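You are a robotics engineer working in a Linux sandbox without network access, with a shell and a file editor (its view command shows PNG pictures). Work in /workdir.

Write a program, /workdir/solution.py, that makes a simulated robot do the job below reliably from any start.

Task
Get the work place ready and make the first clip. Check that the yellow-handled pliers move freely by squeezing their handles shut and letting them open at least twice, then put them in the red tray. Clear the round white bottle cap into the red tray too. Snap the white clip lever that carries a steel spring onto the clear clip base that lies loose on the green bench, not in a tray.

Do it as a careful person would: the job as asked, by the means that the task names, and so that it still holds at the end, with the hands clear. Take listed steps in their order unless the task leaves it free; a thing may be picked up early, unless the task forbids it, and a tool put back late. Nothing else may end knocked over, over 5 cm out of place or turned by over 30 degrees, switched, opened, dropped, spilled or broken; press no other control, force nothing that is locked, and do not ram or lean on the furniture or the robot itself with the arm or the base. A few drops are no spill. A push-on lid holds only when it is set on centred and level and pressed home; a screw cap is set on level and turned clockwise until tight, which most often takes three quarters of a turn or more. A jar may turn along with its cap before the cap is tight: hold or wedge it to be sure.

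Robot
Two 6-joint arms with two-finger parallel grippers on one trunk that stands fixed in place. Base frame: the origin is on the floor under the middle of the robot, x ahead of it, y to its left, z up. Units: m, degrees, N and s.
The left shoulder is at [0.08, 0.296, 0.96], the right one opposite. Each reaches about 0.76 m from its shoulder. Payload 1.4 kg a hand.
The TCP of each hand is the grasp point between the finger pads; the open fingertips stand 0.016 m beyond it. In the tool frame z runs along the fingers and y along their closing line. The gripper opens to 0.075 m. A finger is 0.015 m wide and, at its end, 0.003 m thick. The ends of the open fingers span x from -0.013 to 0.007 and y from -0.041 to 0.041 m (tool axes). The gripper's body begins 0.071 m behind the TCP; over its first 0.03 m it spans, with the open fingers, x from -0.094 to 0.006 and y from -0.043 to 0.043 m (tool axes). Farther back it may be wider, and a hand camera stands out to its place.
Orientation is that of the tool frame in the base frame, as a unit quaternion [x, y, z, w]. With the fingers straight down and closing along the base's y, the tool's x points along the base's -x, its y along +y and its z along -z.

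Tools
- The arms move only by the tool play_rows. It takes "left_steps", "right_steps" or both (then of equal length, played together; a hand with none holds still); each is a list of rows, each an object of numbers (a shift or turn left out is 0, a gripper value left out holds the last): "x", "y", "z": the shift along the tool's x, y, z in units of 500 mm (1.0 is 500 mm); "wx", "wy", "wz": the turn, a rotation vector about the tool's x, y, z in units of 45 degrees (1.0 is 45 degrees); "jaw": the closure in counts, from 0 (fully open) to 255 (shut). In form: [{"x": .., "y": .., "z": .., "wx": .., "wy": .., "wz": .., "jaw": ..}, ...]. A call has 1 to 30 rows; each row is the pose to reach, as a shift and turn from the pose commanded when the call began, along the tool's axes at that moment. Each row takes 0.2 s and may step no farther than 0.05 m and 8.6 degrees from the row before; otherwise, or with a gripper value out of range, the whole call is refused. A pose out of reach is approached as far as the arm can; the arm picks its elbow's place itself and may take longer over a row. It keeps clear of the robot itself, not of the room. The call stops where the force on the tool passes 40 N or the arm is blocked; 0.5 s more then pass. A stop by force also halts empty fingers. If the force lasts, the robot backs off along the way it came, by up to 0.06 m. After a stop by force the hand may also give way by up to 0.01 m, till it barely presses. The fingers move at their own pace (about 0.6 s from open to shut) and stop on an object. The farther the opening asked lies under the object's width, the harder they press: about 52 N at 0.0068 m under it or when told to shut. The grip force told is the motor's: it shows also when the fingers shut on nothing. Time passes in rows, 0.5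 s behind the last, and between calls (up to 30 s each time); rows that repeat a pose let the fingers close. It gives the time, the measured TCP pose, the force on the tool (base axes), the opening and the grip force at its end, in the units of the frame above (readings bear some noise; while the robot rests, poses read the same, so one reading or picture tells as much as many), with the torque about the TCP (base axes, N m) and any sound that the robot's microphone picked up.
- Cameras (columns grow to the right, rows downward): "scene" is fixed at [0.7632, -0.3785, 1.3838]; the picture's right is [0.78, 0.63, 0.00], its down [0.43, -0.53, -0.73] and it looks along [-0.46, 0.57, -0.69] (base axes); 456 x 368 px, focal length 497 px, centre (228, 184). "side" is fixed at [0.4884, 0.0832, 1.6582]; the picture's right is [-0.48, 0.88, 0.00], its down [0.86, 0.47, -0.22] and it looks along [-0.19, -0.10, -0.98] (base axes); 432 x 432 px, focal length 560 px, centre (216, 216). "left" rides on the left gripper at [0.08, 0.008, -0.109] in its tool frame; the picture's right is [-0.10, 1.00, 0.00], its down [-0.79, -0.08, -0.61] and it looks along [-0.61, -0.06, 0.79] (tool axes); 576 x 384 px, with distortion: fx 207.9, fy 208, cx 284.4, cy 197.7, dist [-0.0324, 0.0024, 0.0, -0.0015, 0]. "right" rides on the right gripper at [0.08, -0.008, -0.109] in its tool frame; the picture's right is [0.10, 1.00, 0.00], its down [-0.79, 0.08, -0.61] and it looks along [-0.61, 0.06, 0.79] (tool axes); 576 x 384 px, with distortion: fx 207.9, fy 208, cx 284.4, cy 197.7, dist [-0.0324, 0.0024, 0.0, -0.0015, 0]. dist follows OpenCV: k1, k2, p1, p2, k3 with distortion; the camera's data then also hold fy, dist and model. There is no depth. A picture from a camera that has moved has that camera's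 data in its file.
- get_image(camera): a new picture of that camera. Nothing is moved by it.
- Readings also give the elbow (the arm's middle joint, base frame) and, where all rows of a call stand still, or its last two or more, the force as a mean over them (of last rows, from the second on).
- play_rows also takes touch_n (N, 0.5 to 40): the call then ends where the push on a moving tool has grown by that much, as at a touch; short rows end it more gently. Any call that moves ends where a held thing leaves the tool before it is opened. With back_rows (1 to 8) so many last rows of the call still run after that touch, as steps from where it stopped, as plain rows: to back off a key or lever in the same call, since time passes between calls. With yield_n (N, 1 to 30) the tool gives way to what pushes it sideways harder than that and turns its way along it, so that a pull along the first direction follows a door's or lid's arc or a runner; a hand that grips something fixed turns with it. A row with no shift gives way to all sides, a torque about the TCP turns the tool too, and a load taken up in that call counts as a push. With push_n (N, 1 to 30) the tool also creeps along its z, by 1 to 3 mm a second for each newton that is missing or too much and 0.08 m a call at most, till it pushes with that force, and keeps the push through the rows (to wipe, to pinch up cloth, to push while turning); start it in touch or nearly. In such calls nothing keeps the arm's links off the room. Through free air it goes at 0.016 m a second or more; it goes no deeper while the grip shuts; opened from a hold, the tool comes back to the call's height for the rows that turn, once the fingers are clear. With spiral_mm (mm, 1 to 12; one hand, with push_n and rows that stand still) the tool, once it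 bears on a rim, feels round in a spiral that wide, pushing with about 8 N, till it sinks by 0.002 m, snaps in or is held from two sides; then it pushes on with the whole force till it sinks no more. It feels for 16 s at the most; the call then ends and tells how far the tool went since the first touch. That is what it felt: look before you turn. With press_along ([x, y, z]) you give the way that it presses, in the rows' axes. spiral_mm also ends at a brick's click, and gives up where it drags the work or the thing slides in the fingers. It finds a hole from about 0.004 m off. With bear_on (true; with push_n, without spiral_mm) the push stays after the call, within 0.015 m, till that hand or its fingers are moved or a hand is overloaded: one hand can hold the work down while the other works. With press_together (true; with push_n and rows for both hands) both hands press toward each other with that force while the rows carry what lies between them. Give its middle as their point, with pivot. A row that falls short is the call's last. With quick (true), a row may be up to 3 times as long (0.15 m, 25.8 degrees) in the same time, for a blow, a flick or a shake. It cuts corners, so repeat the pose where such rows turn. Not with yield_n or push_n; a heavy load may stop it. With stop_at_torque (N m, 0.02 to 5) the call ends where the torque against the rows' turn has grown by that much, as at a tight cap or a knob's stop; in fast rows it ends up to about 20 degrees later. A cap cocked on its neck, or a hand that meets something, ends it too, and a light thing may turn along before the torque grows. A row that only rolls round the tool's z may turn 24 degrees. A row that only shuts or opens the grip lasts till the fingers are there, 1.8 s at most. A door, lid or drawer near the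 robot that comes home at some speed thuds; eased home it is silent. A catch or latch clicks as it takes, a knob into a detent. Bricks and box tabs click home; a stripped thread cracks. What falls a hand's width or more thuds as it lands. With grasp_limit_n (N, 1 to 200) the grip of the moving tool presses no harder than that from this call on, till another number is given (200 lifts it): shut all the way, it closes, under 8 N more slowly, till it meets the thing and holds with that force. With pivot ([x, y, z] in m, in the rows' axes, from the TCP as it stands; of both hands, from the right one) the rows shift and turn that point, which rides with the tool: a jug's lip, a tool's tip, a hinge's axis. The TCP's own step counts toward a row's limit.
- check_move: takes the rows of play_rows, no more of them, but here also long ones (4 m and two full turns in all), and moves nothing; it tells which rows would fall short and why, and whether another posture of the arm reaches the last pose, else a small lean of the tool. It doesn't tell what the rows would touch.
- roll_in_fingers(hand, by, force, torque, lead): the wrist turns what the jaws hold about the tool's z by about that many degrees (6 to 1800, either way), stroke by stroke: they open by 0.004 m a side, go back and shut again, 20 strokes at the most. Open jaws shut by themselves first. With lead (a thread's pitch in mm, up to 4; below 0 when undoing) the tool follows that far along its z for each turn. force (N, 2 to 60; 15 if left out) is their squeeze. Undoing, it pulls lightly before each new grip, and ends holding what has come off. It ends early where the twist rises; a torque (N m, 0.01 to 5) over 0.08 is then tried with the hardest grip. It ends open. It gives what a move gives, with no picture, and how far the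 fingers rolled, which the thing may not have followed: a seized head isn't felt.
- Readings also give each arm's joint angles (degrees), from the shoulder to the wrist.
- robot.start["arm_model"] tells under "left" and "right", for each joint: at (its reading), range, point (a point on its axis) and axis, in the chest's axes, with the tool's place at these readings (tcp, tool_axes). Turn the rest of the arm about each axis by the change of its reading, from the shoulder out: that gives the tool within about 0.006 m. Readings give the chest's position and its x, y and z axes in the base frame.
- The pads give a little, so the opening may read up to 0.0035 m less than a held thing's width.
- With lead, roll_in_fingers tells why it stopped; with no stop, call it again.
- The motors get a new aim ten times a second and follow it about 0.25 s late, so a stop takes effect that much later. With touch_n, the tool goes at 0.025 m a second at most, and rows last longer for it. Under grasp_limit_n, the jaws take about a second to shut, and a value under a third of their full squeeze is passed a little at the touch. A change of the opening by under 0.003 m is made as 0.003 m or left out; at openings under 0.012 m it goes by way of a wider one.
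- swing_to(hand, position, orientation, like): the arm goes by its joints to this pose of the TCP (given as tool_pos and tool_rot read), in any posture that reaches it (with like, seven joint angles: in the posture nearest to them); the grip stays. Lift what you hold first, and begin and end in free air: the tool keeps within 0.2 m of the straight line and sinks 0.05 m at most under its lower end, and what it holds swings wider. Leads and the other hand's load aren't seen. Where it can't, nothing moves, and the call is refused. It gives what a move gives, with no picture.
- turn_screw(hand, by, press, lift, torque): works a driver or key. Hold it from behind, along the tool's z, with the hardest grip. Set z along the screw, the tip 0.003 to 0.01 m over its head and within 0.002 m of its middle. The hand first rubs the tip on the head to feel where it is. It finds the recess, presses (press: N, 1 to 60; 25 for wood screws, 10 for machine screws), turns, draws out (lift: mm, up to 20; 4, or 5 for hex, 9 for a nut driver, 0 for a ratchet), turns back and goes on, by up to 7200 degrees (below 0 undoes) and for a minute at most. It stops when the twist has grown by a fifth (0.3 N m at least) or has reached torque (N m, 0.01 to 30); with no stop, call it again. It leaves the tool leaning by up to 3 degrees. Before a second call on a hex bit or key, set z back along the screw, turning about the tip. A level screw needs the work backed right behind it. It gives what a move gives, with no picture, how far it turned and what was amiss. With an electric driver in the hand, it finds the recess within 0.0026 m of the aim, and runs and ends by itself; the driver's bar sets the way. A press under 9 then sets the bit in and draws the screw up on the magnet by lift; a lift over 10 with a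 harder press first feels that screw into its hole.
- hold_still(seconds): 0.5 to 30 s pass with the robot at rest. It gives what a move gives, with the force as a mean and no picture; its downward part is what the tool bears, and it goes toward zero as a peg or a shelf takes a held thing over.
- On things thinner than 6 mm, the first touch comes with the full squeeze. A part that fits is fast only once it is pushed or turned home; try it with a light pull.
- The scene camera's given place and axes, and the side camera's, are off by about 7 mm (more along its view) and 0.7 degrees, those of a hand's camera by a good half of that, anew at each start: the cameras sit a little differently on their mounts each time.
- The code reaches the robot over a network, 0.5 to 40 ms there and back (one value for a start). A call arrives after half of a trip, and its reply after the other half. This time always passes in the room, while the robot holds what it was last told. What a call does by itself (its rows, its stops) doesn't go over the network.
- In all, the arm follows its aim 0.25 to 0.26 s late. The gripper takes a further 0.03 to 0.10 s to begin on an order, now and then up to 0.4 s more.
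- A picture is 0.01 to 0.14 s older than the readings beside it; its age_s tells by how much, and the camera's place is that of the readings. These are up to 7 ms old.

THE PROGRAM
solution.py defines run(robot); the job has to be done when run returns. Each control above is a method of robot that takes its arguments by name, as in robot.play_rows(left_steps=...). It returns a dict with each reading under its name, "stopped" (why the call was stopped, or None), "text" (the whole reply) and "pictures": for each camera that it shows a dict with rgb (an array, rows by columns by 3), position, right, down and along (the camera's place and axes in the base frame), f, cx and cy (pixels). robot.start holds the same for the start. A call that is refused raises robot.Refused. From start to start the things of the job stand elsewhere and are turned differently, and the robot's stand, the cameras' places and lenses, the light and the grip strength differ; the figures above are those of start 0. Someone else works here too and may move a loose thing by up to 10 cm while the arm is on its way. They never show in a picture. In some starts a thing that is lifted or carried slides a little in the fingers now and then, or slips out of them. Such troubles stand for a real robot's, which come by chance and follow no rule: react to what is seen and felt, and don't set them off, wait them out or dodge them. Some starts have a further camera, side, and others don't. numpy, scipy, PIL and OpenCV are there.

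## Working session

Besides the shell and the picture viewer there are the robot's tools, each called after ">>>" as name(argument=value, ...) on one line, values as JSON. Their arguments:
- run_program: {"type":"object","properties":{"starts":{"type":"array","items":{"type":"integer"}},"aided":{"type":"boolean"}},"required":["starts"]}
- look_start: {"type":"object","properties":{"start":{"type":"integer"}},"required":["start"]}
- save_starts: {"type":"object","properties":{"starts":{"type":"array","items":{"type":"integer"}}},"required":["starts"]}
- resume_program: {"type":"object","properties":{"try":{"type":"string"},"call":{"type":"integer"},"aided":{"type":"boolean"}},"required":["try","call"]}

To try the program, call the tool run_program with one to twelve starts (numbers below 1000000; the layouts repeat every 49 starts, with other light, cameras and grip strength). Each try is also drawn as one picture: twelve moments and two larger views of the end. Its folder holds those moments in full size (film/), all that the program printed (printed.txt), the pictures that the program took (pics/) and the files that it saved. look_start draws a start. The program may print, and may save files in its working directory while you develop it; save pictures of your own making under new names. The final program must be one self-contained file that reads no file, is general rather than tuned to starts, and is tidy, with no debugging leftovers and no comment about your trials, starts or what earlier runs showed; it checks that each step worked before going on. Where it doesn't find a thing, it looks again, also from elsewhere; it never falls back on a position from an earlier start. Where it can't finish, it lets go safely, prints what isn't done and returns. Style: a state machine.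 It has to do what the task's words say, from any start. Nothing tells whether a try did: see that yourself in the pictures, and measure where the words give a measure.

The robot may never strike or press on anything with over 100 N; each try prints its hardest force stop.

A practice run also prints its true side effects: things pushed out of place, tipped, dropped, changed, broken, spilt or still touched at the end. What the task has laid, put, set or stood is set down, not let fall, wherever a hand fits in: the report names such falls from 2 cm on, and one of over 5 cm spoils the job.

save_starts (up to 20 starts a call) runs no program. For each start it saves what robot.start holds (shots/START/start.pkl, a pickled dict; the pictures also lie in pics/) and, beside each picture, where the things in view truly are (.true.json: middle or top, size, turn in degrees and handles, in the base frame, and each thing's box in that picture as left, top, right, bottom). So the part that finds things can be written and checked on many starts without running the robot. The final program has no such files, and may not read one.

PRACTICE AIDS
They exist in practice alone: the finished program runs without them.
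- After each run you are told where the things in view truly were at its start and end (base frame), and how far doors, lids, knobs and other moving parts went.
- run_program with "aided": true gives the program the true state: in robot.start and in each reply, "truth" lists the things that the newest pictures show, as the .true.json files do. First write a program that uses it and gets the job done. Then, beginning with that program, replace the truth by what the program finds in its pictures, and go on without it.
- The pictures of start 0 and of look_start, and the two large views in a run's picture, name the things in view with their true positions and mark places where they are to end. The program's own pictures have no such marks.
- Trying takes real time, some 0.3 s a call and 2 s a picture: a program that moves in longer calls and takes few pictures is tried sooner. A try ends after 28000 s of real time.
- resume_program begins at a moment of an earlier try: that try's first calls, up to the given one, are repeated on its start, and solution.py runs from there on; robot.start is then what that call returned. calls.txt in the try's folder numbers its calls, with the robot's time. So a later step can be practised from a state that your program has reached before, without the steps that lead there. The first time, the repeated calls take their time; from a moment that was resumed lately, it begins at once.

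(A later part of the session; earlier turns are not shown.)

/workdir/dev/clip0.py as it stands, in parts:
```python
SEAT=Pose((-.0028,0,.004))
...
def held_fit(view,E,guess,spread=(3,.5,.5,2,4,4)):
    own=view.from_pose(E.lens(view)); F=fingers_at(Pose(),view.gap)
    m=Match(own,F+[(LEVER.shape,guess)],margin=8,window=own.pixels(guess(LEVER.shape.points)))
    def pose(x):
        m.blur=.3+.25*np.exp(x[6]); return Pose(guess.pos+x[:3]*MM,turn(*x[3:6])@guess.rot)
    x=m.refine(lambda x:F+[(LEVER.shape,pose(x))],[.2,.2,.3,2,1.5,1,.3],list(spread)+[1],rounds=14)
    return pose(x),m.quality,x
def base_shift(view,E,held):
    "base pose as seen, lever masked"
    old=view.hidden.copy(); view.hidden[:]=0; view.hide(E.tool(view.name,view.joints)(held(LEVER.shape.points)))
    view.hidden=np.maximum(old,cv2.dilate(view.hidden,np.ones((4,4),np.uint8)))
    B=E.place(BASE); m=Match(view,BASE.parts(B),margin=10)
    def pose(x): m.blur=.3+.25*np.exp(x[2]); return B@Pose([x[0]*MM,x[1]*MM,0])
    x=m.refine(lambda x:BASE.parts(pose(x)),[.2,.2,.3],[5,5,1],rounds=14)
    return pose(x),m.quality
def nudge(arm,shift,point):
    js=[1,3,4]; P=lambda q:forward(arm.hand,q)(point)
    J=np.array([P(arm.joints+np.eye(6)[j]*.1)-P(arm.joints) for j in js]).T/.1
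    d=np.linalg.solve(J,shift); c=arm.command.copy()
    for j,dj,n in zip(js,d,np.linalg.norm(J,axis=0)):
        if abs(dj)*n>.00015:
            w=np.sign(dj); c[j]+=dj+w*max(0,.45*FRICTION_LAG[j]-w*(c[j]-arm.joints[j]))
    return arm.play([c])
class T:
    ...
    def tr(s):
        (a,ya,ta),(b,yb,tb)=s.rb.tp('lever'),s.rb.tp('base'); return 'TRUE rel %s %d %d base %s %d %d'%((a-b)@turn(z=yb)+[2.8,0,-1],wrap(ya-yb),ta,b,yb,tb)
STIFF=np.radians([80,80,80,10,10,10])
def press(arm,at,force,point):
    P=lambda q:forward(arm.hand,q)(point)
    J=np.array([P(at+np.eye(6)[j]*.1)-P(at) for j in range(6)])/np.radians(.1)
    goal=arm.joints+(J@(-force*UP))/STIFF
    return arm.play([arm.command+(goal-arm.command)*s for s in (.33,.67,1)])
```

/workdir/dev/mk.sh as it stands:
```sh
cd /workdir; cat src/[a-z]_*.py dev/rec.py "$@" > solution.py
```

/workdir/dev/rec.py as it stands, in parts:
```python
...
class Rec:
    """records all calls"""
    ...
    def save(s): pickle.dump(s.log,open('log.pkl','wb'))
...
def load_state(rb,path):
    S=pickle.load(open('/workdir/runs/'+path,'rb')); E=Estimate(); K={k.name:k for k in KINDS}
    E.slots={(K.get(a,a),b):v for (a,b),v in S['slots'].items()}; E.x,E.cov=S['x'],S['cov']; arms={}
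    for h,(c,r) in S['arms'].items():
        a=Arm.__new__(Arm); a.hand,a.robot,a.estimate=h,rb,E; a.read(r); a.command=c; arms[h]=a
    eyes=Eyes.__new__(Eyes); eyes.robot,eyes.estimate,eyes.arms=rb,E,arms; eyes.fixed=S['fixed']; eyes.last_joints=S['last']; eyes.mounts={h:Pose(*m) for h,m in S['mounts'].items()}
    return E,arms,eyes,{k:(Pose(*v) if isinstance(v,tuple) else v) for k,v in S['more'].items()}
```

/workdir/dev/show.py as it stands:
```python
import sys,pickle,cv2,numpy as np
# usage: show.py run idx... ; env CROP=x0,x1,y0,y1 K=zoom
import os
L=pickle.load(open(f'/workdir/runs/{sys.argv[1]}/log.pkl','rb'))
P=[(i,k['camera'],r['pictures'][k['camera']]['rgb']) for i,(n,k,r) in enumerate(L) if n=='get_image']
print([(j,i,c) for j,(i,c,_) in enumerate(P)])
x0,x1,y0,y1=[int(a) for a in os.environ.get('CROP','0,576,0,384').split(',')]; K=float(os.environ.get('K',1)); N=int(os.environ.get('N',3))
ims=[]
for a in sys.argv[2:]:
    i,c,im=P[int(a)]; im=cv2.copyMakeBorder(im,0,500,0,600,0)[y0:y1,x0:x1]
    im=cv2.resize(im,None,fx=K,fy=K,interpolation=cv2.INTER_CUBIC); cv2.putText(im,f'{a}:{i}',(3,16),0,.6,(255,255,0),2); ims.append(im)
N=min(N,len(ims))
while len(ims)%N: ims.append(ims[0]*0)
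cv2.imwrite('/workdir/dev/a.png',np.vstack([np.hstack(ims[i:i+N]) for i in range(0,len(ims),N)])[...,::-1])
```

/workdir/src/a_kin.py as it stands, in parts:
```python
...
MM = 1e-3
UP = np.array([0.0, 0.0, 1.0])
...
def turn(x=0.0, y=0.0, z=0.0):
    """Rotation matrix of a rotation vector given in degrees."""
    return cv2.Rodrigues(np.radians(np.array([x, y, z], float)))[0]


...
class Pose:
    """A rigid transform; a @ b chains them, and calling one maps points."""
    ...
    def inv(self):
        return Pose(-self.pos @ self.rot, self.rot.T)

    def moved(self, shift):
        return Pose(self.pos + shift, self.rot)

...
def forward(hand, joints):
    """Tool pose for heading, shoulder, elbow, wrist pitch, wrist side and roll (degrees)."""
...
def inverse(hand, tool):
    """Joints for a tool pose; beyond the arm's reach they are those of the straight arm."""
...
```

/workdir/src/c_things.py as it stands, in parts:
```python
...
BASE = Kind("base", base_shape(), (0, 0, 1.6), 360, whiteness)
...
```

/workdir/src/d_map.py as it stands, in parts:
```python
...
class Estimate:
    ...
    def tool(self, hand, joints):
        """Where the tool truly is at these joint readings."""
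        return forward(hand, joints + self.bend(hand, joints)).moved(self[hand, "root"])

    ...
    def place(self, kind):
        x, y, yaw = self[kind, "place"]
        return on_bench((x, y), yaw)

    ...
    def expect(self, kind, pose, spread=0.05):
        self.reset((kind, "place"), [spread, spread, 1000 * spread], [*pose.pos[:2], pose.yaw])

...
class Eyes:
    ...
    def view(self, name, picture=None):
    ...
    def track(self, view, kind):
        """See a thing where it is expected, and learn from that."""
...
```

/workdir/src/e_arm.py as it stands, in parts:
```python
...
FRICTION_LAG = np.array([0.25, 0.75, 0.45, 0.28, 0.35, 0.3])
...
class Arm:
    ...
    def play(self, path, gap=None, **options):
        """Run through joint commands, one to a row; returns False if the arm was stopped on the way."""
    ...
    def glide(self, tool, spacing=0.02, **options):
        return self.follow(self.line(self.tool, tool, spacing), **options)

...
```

View /workdir/dev/a.png

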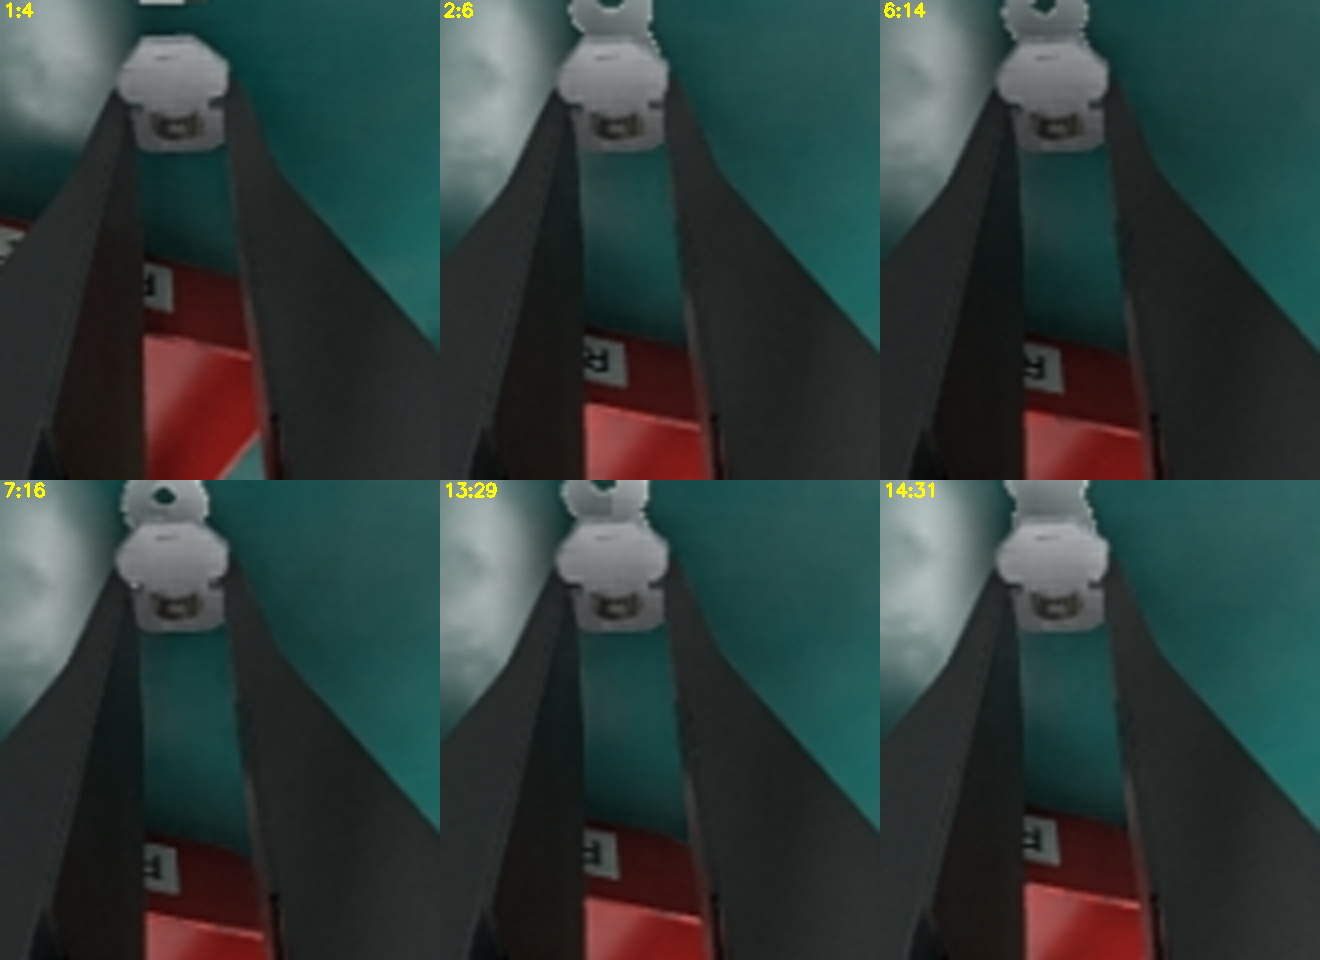

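```bash
cd /workdir; cat > dev/s10.py <<'EOF'
def run(robot):
    rb=Rec(robot); E,arms,eyes,M=load_state(rb,'019_start3/state_behind.pkl'); L=arms['left']; t=T(rb,E,L)
    HINGE=np.array([-.0013,0,0])
    try:
        v=eyes.view('left'); guess=Pose([.0058,0,.0127],turn(x=180)@turn(y=-5.9))
        held,q,x=held_fit(v,E,guess,(3,.3,.3,.3,.3,1))
        def over(dx,dy,h,bank=0,tilt=0):
            return (E.place(BASE)@Pose([dx,dy,h])@SEAT@Pose(HINGE,turn(z=-2)@turn(y=tilt)@turn(x=bank))@Pose(-HINGE))@held.inv()
        def rel(say=''):
            v=eyes.view('left'); B,q=base_shift(v,E,held); r=(B@SEAT).inv()@L.tool@held
            e=r(HINGE)-HINGE; d=(B.pos-E.place(BASE).pos)@B.rot*1000
            if say: print(say,len(rb.log)-1,'x %.2f y %.2f z %.2f'%tuple(e*1000),'base moved %.2f %.2f'%(d[0],d[1]),'Fz',L.force[2],t.tr()[:40])
            E.expect(BASE,B,.002)
            return e,B
        for bank,tilt,ax in ((12,6,.3),(12,6,.3),(-12,6,.3),(-12,6,.3),(7,6,.3),(-7,6,.3)):
            s=-np.sign(bank)
            L.glide(L.tool.moved(.006*UP),spacing=.003)
            L.glide(over(-.024,0,.010,bank,tilt)); E.expect(BASE,E.place(BASE),.005); v=eyes.view('left'); eyes.track(v,BASE); print('--- bank',bank,'base yaw %.1f'%E.place(BASE).yaw,t.tr())
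            L.glide(over(0,-s*.001,.011,bank,tilt),spacing=.005)
            for i in range(10):
                e,B=rel(); d=np.array([ax-.5*(3.5-6.5),-s*1.0,6.5])*MM-e; d[0]=(ax-.5*(3.5-e[2]*1000))*MM-e[0]
                if np.hypot(*d[:2])<.0005 and e[2]<.0075: break
                nudge(L,B.rot@(d*.6),held(HINGE))
            rel('hover %d'%i)
            press(L,L.joints,4,held(HINGE)); e,B=rel('touch')
            for i in range(4):
                nudge(L,B.rot@np.array([0,s*.0008,0]),held(HINGE)); rel('  slide')
            press(L,L.joints,-3.5,held(HINGE))
    finally:
        rb.save()
EOF
sh dev/mk.sh dev/clip0.py dev/s10.py
```

```text
(no output)
```

>>> resume_program(try="019_start3", call=30, aided=true)

```text
start 3: the program ran to its end; ended at 138 s after 201 calls; force stops 0; side effects: lever is still touched; picture: runs/027_start3/film.png
truly, at the start (base frame, m): pliers handle middle [0.347, 0.143, 0.755], turned to -0.0 degrees (shut 0.0, open 18.0); long-nose pliers middle [0.325, 0.157, 0.755], turned -109.0 degrees; reject tray top [0.491, -0.026, 0.754], turned -140.0 degrees; white bottle cap middle [0.576, -0.099, 0.755], turned -50.0 degrees; clear clip base middle [0.419, 0.057, 0.753], turned 157.0 degrees; sprung white clip lever middle [0.416, 0.161, 0.754], turned -135.0 degrees; red reject tray middle [0.491, -0.026, 0.764], turned -140.0 degrees; press lever middle [0.277, 0.531, 0.911], turned to -0.0 degrees (shut 0.0, open 42.0); small blue basket middle [0.548, 0.371, 0.801], turned 151.0 degrees; clip thumb lever middle [0.601, 0.073, 0.758], turned to -0.0 degrees (shut 0.0, open 8.0); spring press middle [0.281, 0.536, 0.789], turned 135.0 degrees; clip thumb lever middle [0.638, 0.107, 0.758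], turned to -0.0 degrees (shut 0.0, open 8.0); finished spring clip middle [0.636, 0.105, 0.757], turned -132.0 degrees
truly, at the end (base frame, m): pliers handle middle [0.347, 0.143, 0.755], turned to -0.0 degrees (shut 0.0, open 18.0); long-nose pliers middle [0.325, 0.157, 0.755], turned -109.0 degrees; reject tray top [0.491, -0.026, 0.754], turned -140.0 degrees; white bottle cap middle [0.576, -0.099, 0.755], turned -50.0 degrees; clear clip base middle [0.399, 0.061, 0.753], turned 133.0 degrees; steel clip spring middle [0.4, 0.057, 0.759], turned 133.0 degrees; sprung white clip lever middle [0.396, 0.061, 0.759], turned 133.0 degrees; red reject tray middle [0.491, -0.026, 0.764], turned -140.0 degrees; finished spring clip middle [0.599, 0.072, 0.757], turned -159.0 degrees; clip thumb lever middle [0.601, 0.073, 0.758], turned to -0.0 degrees (shut 0.0, open 8.0); finished spring clip middle [0.634, 0.037, 0.757], turned -127.0 degrees; clip thumb lever middle [0.635, 0.039, 0.758], turned to -0.0 degrees (shut 0.0, open 8.0); finished spring clip middle [0.636, 0.105, 0.757], turned -132.0 degrees; clip thumb lever middle [0.638, 0.107, 0.758], turned to -0.0 degrees (shut 0.0, open 8.0); yellow parts tray middle [0.653, 0.059, 0.759], turned 135.0 degrees; finished spring clip middle [0.668, 0.073, 0.757], turned -138.0 degrees
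truly, parts that move: pliers handle turns from 0 (shut) to 18 (open) degrees: -0 at the start, -0 to -0 on the way, -0 at the end; press lever turns from 0 (shut) to 42 (open) degrees: -0 at the start, -0 to -0 on the way, -0 at the end; clip thumb lever turns from 0 (shut) to 8 (open) degrees: -0 at the start, -0 to -0 on the way, -0 at the end; clip thumb lever turns from 0 (shut) to 8 (open) degrees: -0 at the start, -0 to -0 on the way, -0 at the end; clip thumb lever turns from 0 (shut) to 8 (open) degrees: -0 at the start, -0 to -0 on the way, -0 at the end; clip thumb lever turns from 0 (shut) to 8 (open) degrees: -0 at the start, -0 to -0 on the way, -0 at the end; clip thumb lever turns from 0 (shut) to 8 (open) degrees: -0 at the start, -0 to -0 on the way, -0 at the end
56 Fz 1.3 TRUE rel [ 3.68 -4.92  4.  ] 23 15 base 
  slide 99 x 2.51 y -1.20 z 4.45 base moved 0.54 -0.26 Fz 2.9 TRUE rel [ 3.68 -4.92  4.  ] 23 15 base 
  slide 101 x 2.56 y -1.23 z 4.51 base moved 0.00 -0.24 Fz 2.9 TRUE rel [ 3.68 -4.92  4.  ] 23 15 base 
  slide 103 x 2.49 y -1.27 z 4.43 base moved 0.14 0.39 Fz 4.4 TRUE rel [ 3.68 -4.92  4.  ] 23 15 base 
--- bank -12 base yaw 136.6 TRUE rel [-21.56 -11.46   9.  ] 22 15 base [402.  59. 753.] 133 0
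hover 4 118 x 2.44 y -0.84 z 7.25 base moved -0.01 -0.01 Fz 1.8 TRUE rel [ 3.52 -0.69  6.  ] 2 15 base [
touch 120 x 3.54 y -0.56 z 6.83 base moved -0.02 0.53 Fz 2.5 TRUE rel [ 4.93 -0.67  6.  ] 2 15 base [
  slide 122 x 4.40 y 0.54 z 6.45 base moved -0.38 -0.31 Fz 3.2 TRUE rel [4.21 0.02 5.  ] 2 14 base [398
  slide 124 x 4.55 y 0.61 z 6.41 base moved -0.15 0.36 Fz 3.6 TRUE rel [4.21 0.02 5.  ] 2 14 base [398
  slide 126 x 5.32 y 1.07 z 6.16 base moved -0.90 0.16 Fz 4.1 TRUE rel [4.91 0.74 4.  ] 2 14 base [398
  slide 128 x 5.61 y 3.14 z 4.16 base moved 1.54 -1.05 Fz 2.3 TRUE rel [5.53 2.93 3.  ] 3 13 base [398
--- bank 7 base yaw 133.8 TRUE rel [-22.64  -0.89   9.  ] 3 8 base [398.  61. 753.] 133 0
hover 9 154 x 3.13 y 0.60 z 6.60 base moved -0.06 -0.04 Fz 1.9 TRUE rel [3.48 0.73 6.  ] 0 7 base [399.
touch 156 x 3.54 y -0.05 z 5.67 base moved 0.12 -0.50 Fz 3.6 TRUE rel [4.21 0.05 4.  ] 0 7 base [399.
  slide 158 x 3.71 y -0.24 z 5.69 base moved -0.16 0.01 Fz 3.0 TRUE rel [4.21 0.05 4.  ] 0 7 base [399.
  slide 160 x 3.88 y -0.32 z 5.89 base moved 0.21 -0.38 Fz 4.0 TRUE rel [4.21 0.05 4.  ] 0 7 base [399.
  slide 162 x 3.67 y -1.96 z 5.52 base moved 1.07 0.58 Fz 2.3 TRUE rel [ 4.96 -2.08  6.  ] -1 6 base [
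  slide 164 x 5.16 y -1.95 z 4.12 base moved -0.54 -0.99 Fz 2.3 TRUE rel [ 5.65 -1.36  3.  ] -1 6 base [
--- bank -7 base yaw 134.1 TRUE rel [-23.37   0.25  12.  ] -1 10 base [399.  61. 753.] 134 0
hover 9 190 x 3.66 y -1.14 z 6.84 base moved -0.89 -0.15 Fz 0.3 TRUE rel [ 3.52 -0.69  5.  ] -1 10 base 
touch 192 x 3.78 y -0.87 z 5.94 base moved 1.43 0.79 Fz 2.0 TRUE rel [ 4.93 -0.67  5.  ] -1 10 base 
  slide 194 x 3.91 y -0.76 z 6.11 base moved -0.75 1.00 Fz 2.5 TRUE rel [ 4.93 -0.67  5.  ] -1 10 base 
  slide 196 x 5.16 y 0.08 z 5.74 base moved -0.79 -0.56 Fz 2.7 TRUE rel [ 4.93 -0.67  4.  ] -1 10 base 
  slide 198 x 5.23 y 0.10 z 5.74 base moved -0.10 0.51 Fz 2.4 TRUE rel [ 4.94 -0.63  4.  ] 0 10 base [
  slide 200 x 5.02 y 2.03 z 4.10 base moved 1.10 -1.23 Fz 1.9 TRUE rel [6.26 2.24 4.  ] 0 9 base [399.
```

```bash
cd /workdir; cat runs/027_start3/printed.txt | cut -c1-130 | head -22; CROP=235,345,120,230 K=3 N=4 python3 dev/show.py 027_start3 1 2 5 8 9 12 14 20 | cut -c1-100
```

```text
--- bank 12 base yaw 157.7 TRUE rel [-22.14   2.45   6.  ] 0 11 base [419.  57. 753.] 157 0
hover 9 26 x 2.65 y 0.21 z 6.03 base moved -0.43 0.36 Fz -0.4 TRUE rel [ 1.88 -0.39  4.  ] 0 11 base [
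touch 28 x 1.55 y -1.22 z 3.95 base moved 0.96 -1.51 Fz 3.7 TRUE rel [ 1.89 -0.41  3.  ] 1 11 base [
  slide 30 x 2.37 y -1.63 z 4.95 base moved -1.28 0.61 Fz 0.2 TRUE rel [ 1.89 -0.41  3.  ] 1 11 base [
  slide 32 x 2.48 y -1.69 z 5.07 base moved -0.01 -0.32 Fz 0.1 TRUE rel [ 0.97 -0.81  4.  ] 1 10 base [
  slide 34 x 2.27 y -1.59 z 4.79 base moved 0.34 -0.03 Fz 0.1 TRUE rel [ 2.29 -1.32  3.  ] 1 10 base [
  slide 36 x 2.41 y -1.66 z 5.00 base moved 0.16 -0.65 Fz 0.7 TRUE rel [ 2.29 -1.32  4.  ] 1 10 base [
--- bank 12 base yaw 156.6 TRUE rel [-24.01   1.2    9.  ] 1 11 base [419.  56. 753.] 156 0
hover 9 62 x 1.50 y 0.40 z 6.43 base moved 0.74 -0.64 Fz 2.0 TRUE rel [2.38 0.91 6.  ] 0 12 base [417
touch 64 x 2.43 y -1.02 z 4.48 base moved 0.02 -1.18 Fz 2.8 TRUE rel [ 3.22 -0.91  4.  ] 0 12 base [
  slide 66 x 2.63 y -1.08 z 4.78 base moved 0.13 0.89 Fz 1.4 TRUE rel [2.8 0.  4. ] 0 12 base [417.  
  slide 68 x 2.97 y -1.26 z 5.26 base moved -0.53 -0.43 Fz -0.4 TRUE rel [2.8 0.  4. ] 0 12 base [417.  
  slide 70 x 3.59 y -2.59 z 5.54 base moved -0.65 -0.23 Fz -1.4 TRUE rel [ 2.32 -1.33  3.  ] 0 11 base [
  slide 72 x 3.38 y -2.53 z 5.24 base moved -0.04 -0.91 Fz 0.1 TRUE rel [ 2.32 -1.33  3.  ] 0 11 base [
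--- bank -12 base yaw 156.2 TRUE rel [-25.02  -1.44   9.  ] 0 15 base [417.  53. 753.] 156 0
hover 7 93 x 1.70 y -0.76 z 6.30 base moved -0.01 -0.00 Fz 0.4 TRUE rel [ 2.95 -4.24  6.  ] 23 15 base 
touch 95 x 2.63 y -1.13 z 4.75 base moved 0.15 0.07 Fz 3.2 TRUE rel [ 3.68 -4.92  4.  ] 23 15 base 
  slide 97 x 2.80 y -1.13 z 4.95 base moved -0.11 0.56 Fz 1.3 TRUE rel [ 3.68 -4.92  4.  ] 23 15 base 
  slide 99 x 2.51 y -1.20 z 4.45 base moved 0.54 -0.26 Fz 2.9 TRUE rel [ 3.68 -4.92  4.  ] 23 15 base 
  slide 101 x 2.56 y -1.23 z 4.51 base moved 0.00 -0.24 Fz 2.9 TRUE rel [ 3.68 -4.92  4.  ] 23 15 base 
  slide 103 x 2.49 y -1.27 z 4.43 base moved 0.14 0.39 Fz 4.4 TRUE rel [ 3.68 -4.92  4.  ] 23 15 base 
--- bank -12 base yaw 136.6 TRUE rel [-21.56 -11.46   9.  ] 22 15 base [402.  59. 753.] 133 0
[(0, 1, 'left'), (1, 4, 'left'), (2, 6, 'left'), (3, 8, 'left'), (4, 10, 'left'), (5, 12, 'left'), (
```

View /workdir/dev/a.png

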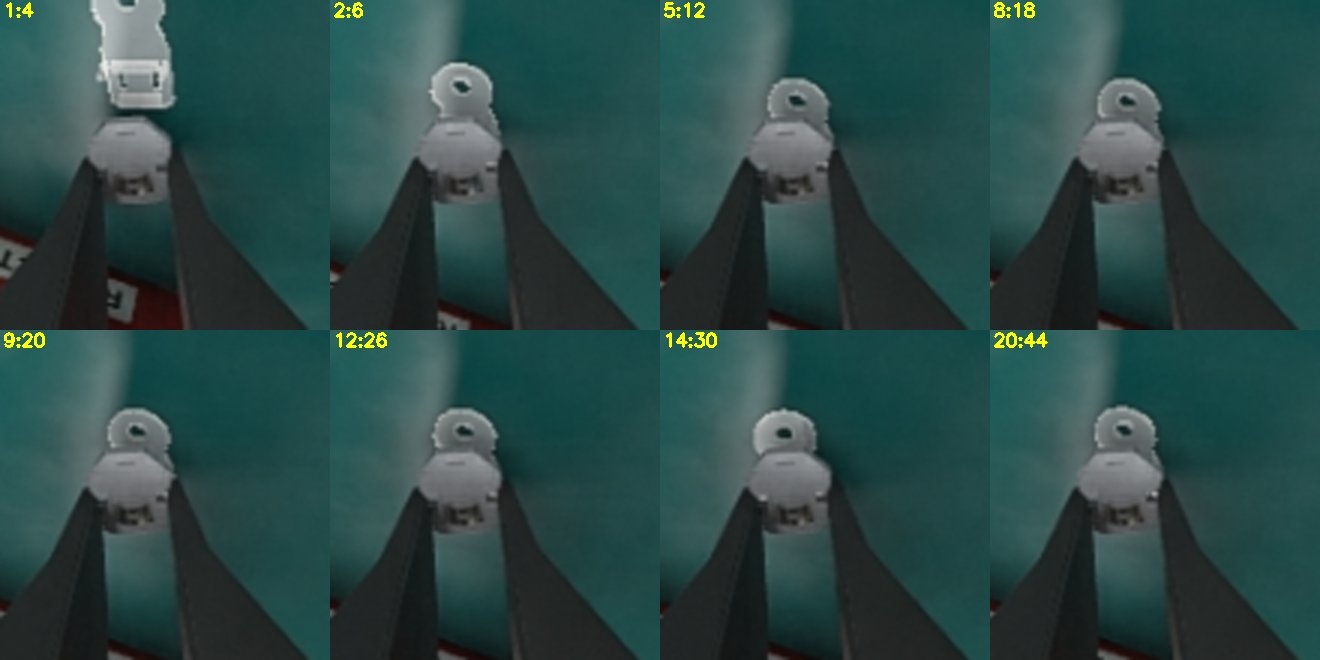

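```bash
cd /workdir; cat > dev/s10.py <<'EOF'
def push(arm,force,shift,point,rows=8):
    "lean with a force vector and move on by shift"
    P=lambda q:forward(arm.hand,q)(point); at=arm.joints
    J=np.array([P(at+np.eye(6)[j]*.1)-P(at) for j in range(6)])/np.radians(.1)
    d=inverse(arm.hand,forward(arm.hand,at).moved(shift))-at
    goal=at+(J@force)/STIFF+d+FRICTION_LAG*np.tanh(d/.2)
    return arm.play([arm.command+(goal-arm.command)*s for s in np.linspace(0,1,rows+1)[1:]])
def run(robot):
    rb=Rec(robot); E,arms,eyes,M=load_state(rb,'019_start3/state_behind.pkl'); L=arms['left']; t=T(rb,E,L)
    HINGE=np.array([-.0013,0,0])
    try:
        v=eyes.view('left'); guess=Pose([.0058,0,.0127],turn(x=180)@turn(y=-5.9))
        held,q,x=held_fit(v,E,guess,(3,.3,.3,.3,.3,1))
        def over(dx,dy,h,bank=0,tilt=0):
            return (E.place(BASE)@Pose([dx,dy,h])@SEAT@Pose(HINGE,turn(z=-2)@turn(y=tilt)@turn(x=bank))@Pose(-HINGE))@held.inv()
        def rel(say=''):
            v=eyes.view('left'); B,q=base_shift(v,E,held); r=(B@SEAT).inv()@L.tool@held
            e=r(HINGE)-HINGE; d=(B.pos-E.place(BASE).pos)@B.rot*1000
            if say: print(say,len(rb.log)-1,'x %.1f y %.1f z %.1f'%tuple(e*1000),'bm %.1f %.1f'%(d[0],d[1]),'Fz',L.force[2],t.tr()[9:])
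            E.expect(BASE,B,.002)
            return e,B
        for bank,tilt,ax,ay,way in ((0,13,-3.5,0,(1,0)),(0,0,-3.5,0,(1,0)),(12,6,0,1.5,(0,-1)),(-12,6,0,-1.5,(0,1)),(12,13,-2.5,1.5,(.8,-.6)),(-12,13,-2.5,-1.5,(.8,.6))):
            L.glide(L.tool.moved(.008*UP),spacing=.003)
            L.glide(over(-.024,0,.016,bank,tilt)); E.expect(BASE,E.place(BASE),.005); v=eyes.view('left'); eyes.track(v,BASE); print('--- bank',bank,tilt,'base yaw %.1f'%E.place(BASE).yaw)
            L.glide(over(ax*MM,ay*MM,.013,bank,tilt),spacing=.005)
            for i in range(10):
                e,B=rel(); d=np.array([ax,ay,7])*MM-e
                if np.hypot(*d[:2])<.0006 and e[2]<.008: break
                nudge(L,B.rot@(d*.6),held(HINGE))
            press(L,L.joints,4,held(HINGE)); e,B=rel('touch')
            w=B.rot@np.array([*way,0.])
            for i in range(3):
                push(L,-3.5*UP+w*1.0,w*.0012,held(HINGE)); rel('  slide')
            press(L,L.joints,-3.5,held(HINGE))
    finally:
        rb.save()
EOF
sh dev/mk.sh dev/clip0.py dev/s10.py
```

```text
(no output)
```

>>> resume_program(try="019_start3", call=30, aided=true)

```text
start 3: the program ran to its end; ended at 138 s after 138 calls; force stops 0; side effects: lever is still touched; picture: runs/028_start3/film.png
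truly, at the start (base frame, m): pliers handle middle [0.347, 0.143, 0.755], turned to -0.0 degrees (shut 0.0, open 18.0); long-nose pliers middle [0.325, 0.157, 0.755], turned -109.0 degrees; reject tray top [0.491, -0.026, 0.754], turned -140.0 degrees; white bottle cap middle [0.576, -0.099, 0.755], turned -50.0 degrees; clear clip base middle [0.419, 0.057, 0.753], turned 157.0 degrees; sprung white clip lever middle [0.416, 0.161, 0.754], turned -135.0 degrees; red reject tray middle [0.491, -0.026, 0.764], turned -140.0 degrees; press lever middle [0.277, 0.531, 0.911], turned to -0.0 degrees (shut 0.0, open 42.0); small blue basket middle [0.548, 0.371, 0.801], turned 151.0 degrees; clip thumb lever middle [0.601, 0.073, 0.758], turned to -0.0 degrees (shut 0.0, open 8.0); spring press middle [0.281, 0.536, 0.789], turned 135.0 degrees; clip thumb lever middle [0.638, 0.107, 0.758], turned to -0.0 degrees (shut 0.0, open 8.0); finished spring clip middle [0.636, 0.105, 0.757], turned -132.0 degrees
truly, at the end (base frame, m): pliers handle middle [0.347, 0.143, 0.755], turned to -0.0 degrees (shut 0.0, open 18.0); long-nose pliers middle [0.325, 0.157, 0.755], turned -109.0 degrees; reject tray top [0.491, -0.026, 0.754], turned -140.0 degrees; white bottle cap middle [0.576, -0.099, 0.755], turned -50.0 degrees; clear clip base middle [0.409, 0.063, 0.753], turned 150.0 degrees; steel clip spring middle [0.414, 0.058, 0.759], turned 159.0 degrees; sprung white clip lever middle [0.409, 0.059, 0.759], turned 159.0 degrees; red reject tray middle [0.491, -0.026, 0.764], turned -140.0 degrees; clip thumb lever middle [0.601, 0.073, 0.758], turned to -0.0 degrees (shut 0.0, open 8.0); finished spring clip middle [0.634, 0.037, 0.757], turned -127.0 degrees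; clip thumb lever middle [0.635, 0.039, 0.758], turned to -0.0 degrees (shut 0.0, open 8.0); finished spring clip middle [0.636, 0.105, 0.757], turned -132.0 degrees; clip thumb lever middle [0.638, 0.107, 0.758], turned to -0.0 degrees (shut 0.0, open 8.0); yellow parts tray middle [0.653, 0.059, 0.759], turned 135.0 degrees; clip thumb lever middle [0.666, 0.009, 0.758], turned to -0.0 degrees (shut 0.0, open 8.0); clip thumb lever middle [0.67, 0.075, 0.758], turned to -0.0 degrees (shut 0.0, open 8.0)
truly, parts that move: pliers handle turns from 0 (shut) to 18 (open) degrees: -0 at the start, -0 to -0 on the way, -0 at the end; press lever turns from 0 (shut) to 42 (open) degrees: -0 at the start, -0 to -0 on the way, -0 at the end; clip thumb lever turns from 0 (shut) to 8 (open) degrees: -0 at the start, -0 to -0 on the way, -0 at the end; clip thumb lever turns from 0 (shut) to 8 (open) degrees: -0 at the start, -0 to -0 on the way, -0 at the end; clip thumb lever turns from 0 (shut) to 8 (open) degrees: -0 at the start, -0 to -0 on the way, -0 at the end; clip thumb lever turns from 0 (shut) to 8 (open) degrees: -0 at the start, -0 to -0 on the way, -0 at the end; clip thumb lever turns from 0 (shut) to 8 (open) degrees: -0 at the start, -0 to -0 on the way, -0 at the end
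0.78  4.  ] 0 12 base [419.  57. 753.] 157 2
  slide 18 x 0.1 y -0.6 z 3.2 bm 1.0 0.3 Fz 3.1 [ 0.96 -0.78  4.  ] 0 12 base [418.  57. 753.] 157 2
  slide 20 x 0.1 y -0.6 z 3.1 bm 1.2 -0.2 Fz 2.8 [ 2.27 -1.31  4.  ] 0 12 base [418.  57. 753.] 157 2
  slide 22 x -0.0 y -0.6 z 3.0 bm 1.0 0.1 Fz 4.2 [ 0.96 -0.78  4.  ] 0 12 base [417.  58. 753.] 157 2
--- bank 0 0 base yaw 157.6
touch 36 x -3.8 y 0.8 z 3.2 bm 0.3 -1.7 Fz 2.9 [-2.97  0.81  4.  ] 0 2 base [417.  58. 753.] 157 2
  slide 38 x -3.5 y 0.8 z 3.5 bm 0.9 0.8 Fz 2.9 [-2.58 -0.11  4.  ] 0 2 base [416.  58. 753.] 157 2
  slide 40 x -3.5 y 0.9 z 3.4 bm 1.3 0.2 Fz 3.7 [-2.97  0.81  4.  ] 0 2 base [415.  59. 753.] 157 2
  slide 42 x -2.3 y 0.8 z 3.4 bm 1.0 0.0 Fz 2.6 [-1.66  0.28  4.  ] 0 2 base [414.  59. 753.] 157 2
--- bank 12 6 base yaw 156.7
touch 58 x 2.2 y -0.5 z 6.4 bm -1.3 -2.0 Fz 2.4 [2.8 0.  5. ] 0 10 base [415.  60. 755.] 156 15
  slide 60 x 5.1 y -2.6 z 3.5 bm 0.9 -2.4 Fz 4.4 [ 6.15 -2.96  3.  ] -2 9 base [415.  60. 754.] 158 4
  slide 62 x 5.2 y -2.7 z 3.3 bm 0.1 -0.7 Fz 2.9 [ 5.78 -2.03  3.  ] -3 10 base [415.  61. 754.] 158 4
  slide 64 x 5.2 y -2.7 z 3.3 bm -0.0 0.0 Fz 3.5 [ 5.78 -2.03  3.  ] -3 10 base [415.  61. 754.] 158 4
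--- bank -12 6 base yaw 158.2
touch 78 x 0.5 y -0.8 z 6.7 bm 0.3 -0.1 Fz 3.5 [2.8 0.  6. ] -1 14 base [415.  61. 754.] 159 0
  slide 80 x 2.4 y 2.2 z 4.3 bm -0.2 1.8 Fz 2.9 [4.25 1.7  4.  ] 1 13 base [414.  59. 754.] 157 4
  slide 82 x 2.5 y 2.8 z 3.9 bm 0.1 1.1 Fz 3.7 [4.78 3.01 4.  ] 1 13 base [414.  59. 754.] 157 4
  slide 84 x 2.6 y 2.8 z 3.8 bm 0.1 0.4 Fz 3.2 [5.17 2.09 4.  ] 2 13 base [414.  58. 754.] 157 5
--- bank 12 13 base yaw 156.4
touch 98 x -2.4 y 1.1 z 7.1 bm 0.2 -1.5 Fz 3.9 [0.16 1.01 7.  ] 0 17 base [414.  57. 754.] 156 8
  slide 100 x -0.2 y -0.6 z 6.7 bm -2.1 -1.0 Fz 2.2 [0.57 0.1  4.  ] 0 17 base [414.  58. 756.] 156 20
  slide 102 x -0.1 y -0.9 z 6.9 bm 0.0 -0.6 Fz 2.9 [0.57 0.1  4.  ] 0 17 base [414.  58. 756.] 156 20
  slide 104 x 3.1 y -2.3 z 4.2 bm 3.1 -2.1 Fz 0.9 [ 8.01 -2.21  3.  ] -2 15 base [415.  60. 754.] 158 0
--- bank -12 13 base yaw 158.2
touch 131 x -3.9 y -0.6 z 5.6 bm 2.1 -2.0 Fz 3.7 [-1.25 -0.78  5.  ] 4 17 base [411.  62. 754.] 155 0
  slide 133 x -3.5 y -0.1 z 5.8 bm 0.2 2.2 Fz 2.2 [-0.34 -0.36  5.  ] 4 17 base [411.  62. 754.] 155 3
  slide 135 x -2.0 y 2.5 z 5.0 bm 2.6 -1.2 Fz 3.7 [-0.37  1.71  4.  ] 7 17 base [408.  64. 754.] 152 4
  slide 137 x 0.9 y 3.7 z 3.9 bm 0.1 0.3 Fz 3.3 [2.22 3.11 4.  ] 8 15 base [408.  64. 754.] 151 4
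```

```bash
cd /workdir; cat runs/028_start3/printed.txt | cut -c1-130 | head -6; CROP=250,335,135,225 K=4 N=4 python3 dev/show.py 028_start3 6 7 8 10 26 27 36 37 | cut -c1-900
```

```text
--- bank 0 13 base yaw 157.5
touch 16 x 0.0 y -0.6 z 3.3 bm 0.3 -0.5 Fz 2.3 [ 0.96 -0.78  4.  ] 0 12 base [419.  57. 753.] 157 2
  slide 18 x 0.1 y -0.6 z 3.2 bm 1.0 0.3 Fz 3.1 [ 0.96 -0.78  4.  ] 0 12 base [418.  57. 753.] 157 2
  slide 20 x 0.1 y -0.6 z 3.1 bm 1.2 -0.2 Fz 2.8 [ 2.27 -1.31  4.  ] 0 12 base [418.  57. 753.] 157 2
  slide 22 x -0.0 y -0.6 z 3.0 bm 1.0 0.1 Fz 4.2 [ 0.96 -0.78  4.  ] 0 12 base [417.  58. 753.] 157 2
--- bank 0 0 base yaw 157.6
[(0, 1, 'left'), (1, 4, 'left'), (2, 6, 'left'), (3, 8, 'left'), (4, 10, 'left'), (5, 12, 'left'), (6, 14, 'left'), (7, 16, 'left'), (8, 18, 'left'), (9, 20, 'left'), (10, 22, 'left'), (11, 26, 'left'), (12, 28, 'left'), (13, 30, 'left'), (14, 32, 'left'), (15, 34, 'left'), (16, 36, 'left'), (17, 38, 'left'), (18, 40, 'left'), (19, 42, 'left'), (20, 46, 'left'), (21, 48, 'left'), (22, 50, 'left'), (23, 52, 'left'), (24, 54, 'left'), (25, 56, 'left'), (26, 58, 'left'), (27, 60, 'left'), (28, 62, 'left'), (29, 64, 'left'), (30, 68, 'left'), (31, 70, 'left'), (32, 72, 'left'), (33, 74, 'left'), (34, 76, 'left'), (35, 78, 'left'), (36, 80, 'left'), (37, 82, 'left'), (38, 84, 'left'), (39, 88, 'left'), (40, 90, 'left'), (41, 92, 'left'), (42, 94, 'left'), (43, 96, 'left'), (44, 98, 'left'), (45, 100, 'left'), (46, 102, 'left'), (47, 104, 'left'), (48, 108, 'left'), (49, 110, 'left'), (50, 112
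```

View /workdir/dev/a.png

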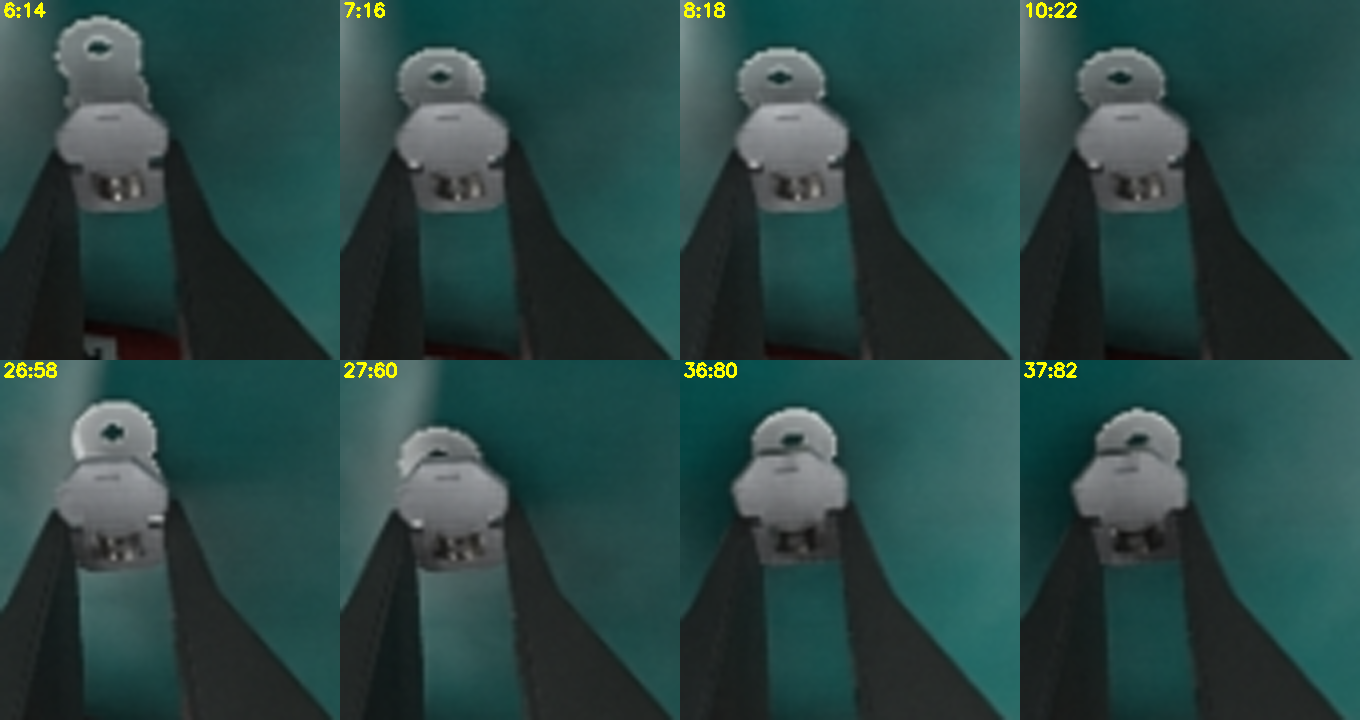

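```bash
cd /workdir; cat > dev/s11.py <<'EOF'
def run(robot):
    rb=Rec(robot); E,arms,eyes,M=load_state(rb,'019_start3/state_behind.pkl'); L=arms['left']; t=T(rb,E,L)
    HINGE=np.array([-.0013,0,0])
    try:
        v=eyes.view('left'); guess=Pose([.0058,0,.0127],turn(x=180)@turn(y=-5.9))
        held,q,x=held_fit(v,E,guess,(3,.3,.3,.3,.3,1))
        def over(dx,dy,h): return (E.place(BASE)@Pose([dx,dy,h])@Pose(rot=turn(z=-2))@SEAT)@held.inv()
        L.glide(over(0,0,.014)); q0=L.joints.copy(); print(q0)
        J=lambda:np.array(L.reply['left_joint angles'])
        for name,j,back,steps,n in (('pitch',3,1.5,.06,1),('pitch',3,-1.5,.06,1),('pitch',3,2.5,.06,3),('elbow',2,-1.2,.05,1),('side',4,1.5,.06,1)):
            out=[]
            for k in range(10):
                e=np.eye(6)[j]; g=q0+e*(k*steps-np.sign(back)*FRICTION_LAG[j])
                L.play([g+e*back*(1+FRICTION_LAG[j]*2/abs(back))]*2+[g+e*back*(1-s) for s in np.linspace(0,1,n+1)[1:]]+[g])
                out.append((L.tool(held(HINGE))-E.tool('left',q0+e*k*steps)(held(HINGE)))@E.place(BASE).rot*1000)
            print(name,back,n); print(np.array(out).T)
    finally:
        rb.save()
EOF
sh dev/mk.sh dev/clip0.py dev/s11.py
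```

```text
(no output)
```

>>> resume_program(try="019_start3", call=30, aided=true)

```text
start 3: the program ran to its end; ended at 106 s after 52 calls; force stops 0; side effects: lever is still touched; picture: runs/029_start3/film.png
truly, at the start (base frame, m): pliers handle middle [0.347, 0.143, 0.755], turned to -0.0 degrees (shut 0.0, open 18.0); long-nose pliers middle [0.325, 0.157, 0.755], turned -109.0 degrees; reject tray top [0.491, -0.026, 0.754], turned -140.0 degrees; white bottle cap middle [0.576, -0.099, 0.755], turned -50.0 degrees; clear clip base middle [0.419, 0.057, 0.753], turned 157.0 degrees; sprung white clip lever middle [0.416, 0.161, 0.754], turned -135.0 degrees; red reject tray middle [0.491, -0.026, 0.764], turned -140.0 degrees; press lever middle [0.277, 0.531, 0.911], turned to -0.0 degrees (shut 0.0, open 42.0); small blue basket middle [0.548, 0.371, 0.801], turned 151.0 degrees; clip thumb lever middle [0.601, 0.073, 0.758], turned to -0.0 degrees (shut 0.0, open 8.0); spring press middle [0.281, 0.536, 0.789], turned 135.0 degrees; clip thumb lever middle [0.638, 0.107, 0.758], turned to -0.0 degrees (shut 0.0, open 8.0); finished spring clip middle [0.636, 0.105, 0.757], turned -132.0 degrees
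truly, at the end (base frame, m): pliers handle middle [0.347, 0.143, 0.755], turned to -0.0 degrees (shut 0.0, open 18.0); long-nose pliers middle [0.325, 0.157, 0.755], turned -109.0 degrees; reject tray top [0.491, -0.026, 0.754], turned -140.0 degrees; white bottle cap middle [0.576, -0.099, 0.755], turned -50.0 degrees; clear clip base middle [0.419, 0.057, 0.753], turned 157.0 degrees; steel clip spring middle [0.427, 0.054, 0.765], turned 158.0 degrees; sprung white clip lever middle [0.422, 0.056, 0.766], turned 158.0 degrees; red reject tray middle [0.491, -0.026, 0.764], turned -140.0 degrees; finished spring clip middle [0.599, 0.072, 0.757], turned -159.0 degrees; clip thumb lever middle [0.601, 0.073, 0.758], turned to -0.0 degrees (shut 0.0, open 8.0); finished spring clip middle [0.634, 0.037, 0.757], turned -127.0 degrees; clip thumb lever middle [0.635, 0.039, 0.758], turned to -0.0 degrees (shut 0.0, open 8.0); finished spring clip middle [0.636, 0.105, 0.757], turned -132.0 degrees; clip thumb lever middle [0.638, 0.107, 0.758], turned to -0.0 degrees (shut 0.0, open 8.0); yellow parts tray middle [0.653, 0.059, 0.759], turned 135.0 degrees; clip thumb lever middle [0.666, 0.009, 0.758], turned to -0.0 degrees (shut 0.0, open 8.0)
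truly, parts that move: pliers handle turns from 0 (shut) to 18 (open) degrees: -0 at the start, -0 to -0 on the way, -0 at the end; press lever turns from 0 (shut) to 42 (open) degrees: -0 at the start, -0 to -0 on the way, -0 at the end; clip thumb lever turns from 0 (shut) to 8 (open) degrees: -0 at the start, -0 to -0 on the way, -0 at the end; clip thumb lever turns from 0 (shut) to 8 (open) degrees: -0 at the start, -0 to -0 on the way, -0 at the end; clip thumb lever turns from 0 (shut) to 8 (open) degrees: -0 at the start, -0 to -0 on the way, -0 at the end; clip thumb lever turns from 0 (shut) to 8 (open) degrees: -0 at the start, -0 to -0 on the way, -0 at the end
[-33.11  49.7   78.43  43.9   -1.37  16.6 ]
pitch 1.5 1
[[-0.6  -0.82 -1.65 -1.58 -0.43 -1.05  1.9  -0.88 -3.65 -1.97]
 [-0.09 -0.12  0.13 -0.11 -0.18  0.16 -0.36 -0.48 -0.26 -0.56]
 [ 0.77  0.44  0.18  0.16  0.32 -1.02 -1.28  1.83  1.77  0.83]]
pitch -1.5 1
[[-0.23 -0.59  0.43  0.02 -0.33  0.42 -0.15 -1.56 -2.02 -3.04]
 [-0.76 -0.74 -1.28 -1.18 -1.34 -0.83 -1.1  -0.53 -0.45 -0.61]
 [ 0.63  0.81  0.35  0.53  0.37  1.01  0.56  0.4   1.29  0.58]]
pitch 2.5 3
[[-2.74 -1.46 -1.93 -1.05 -0.37 -1.14 -1.79 -2.4  -2.65 -1.55]
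 [ 0.15  0.02 -0.04 -0.42 -0.02 -0.05 -0.11 -0.29 -0.44 -0.22]
 [-0.    0.26  0.55  1.22  0.72  0.89  1.02 -0.03  0.36 -0.69]]
elbow -1.2 1
[[-0.86  0.02 -0.7   0.83  0.22  1.84  0.06 -2.72 -3.22  3.04]
 [-0.23 -0.8  -0.57 -1.01 -1.48 -2.3  -1.95 -0.96 -1.   -1.26]
 [-1.69 -0.63 -0.67 -1.54 -1.86 -3.3  -1.67  0.5   1.11 -3.48]]
side 1.5 1
[[ 0.38 -0.76 -1.11 -1.4  -1.95 -1.79 -1.51 -0.58  0.38 -0.71]
 [-0.5  -0.84 -1.6  -0.88 -0.92 -1.01 -0.59 -0.66 -1.32 -1.15]
 [-1.23 -0.82 -0.63 -0.7  -0.9  -0.9  -1.03 -0.83 -0.48 -1.1 ]]
```

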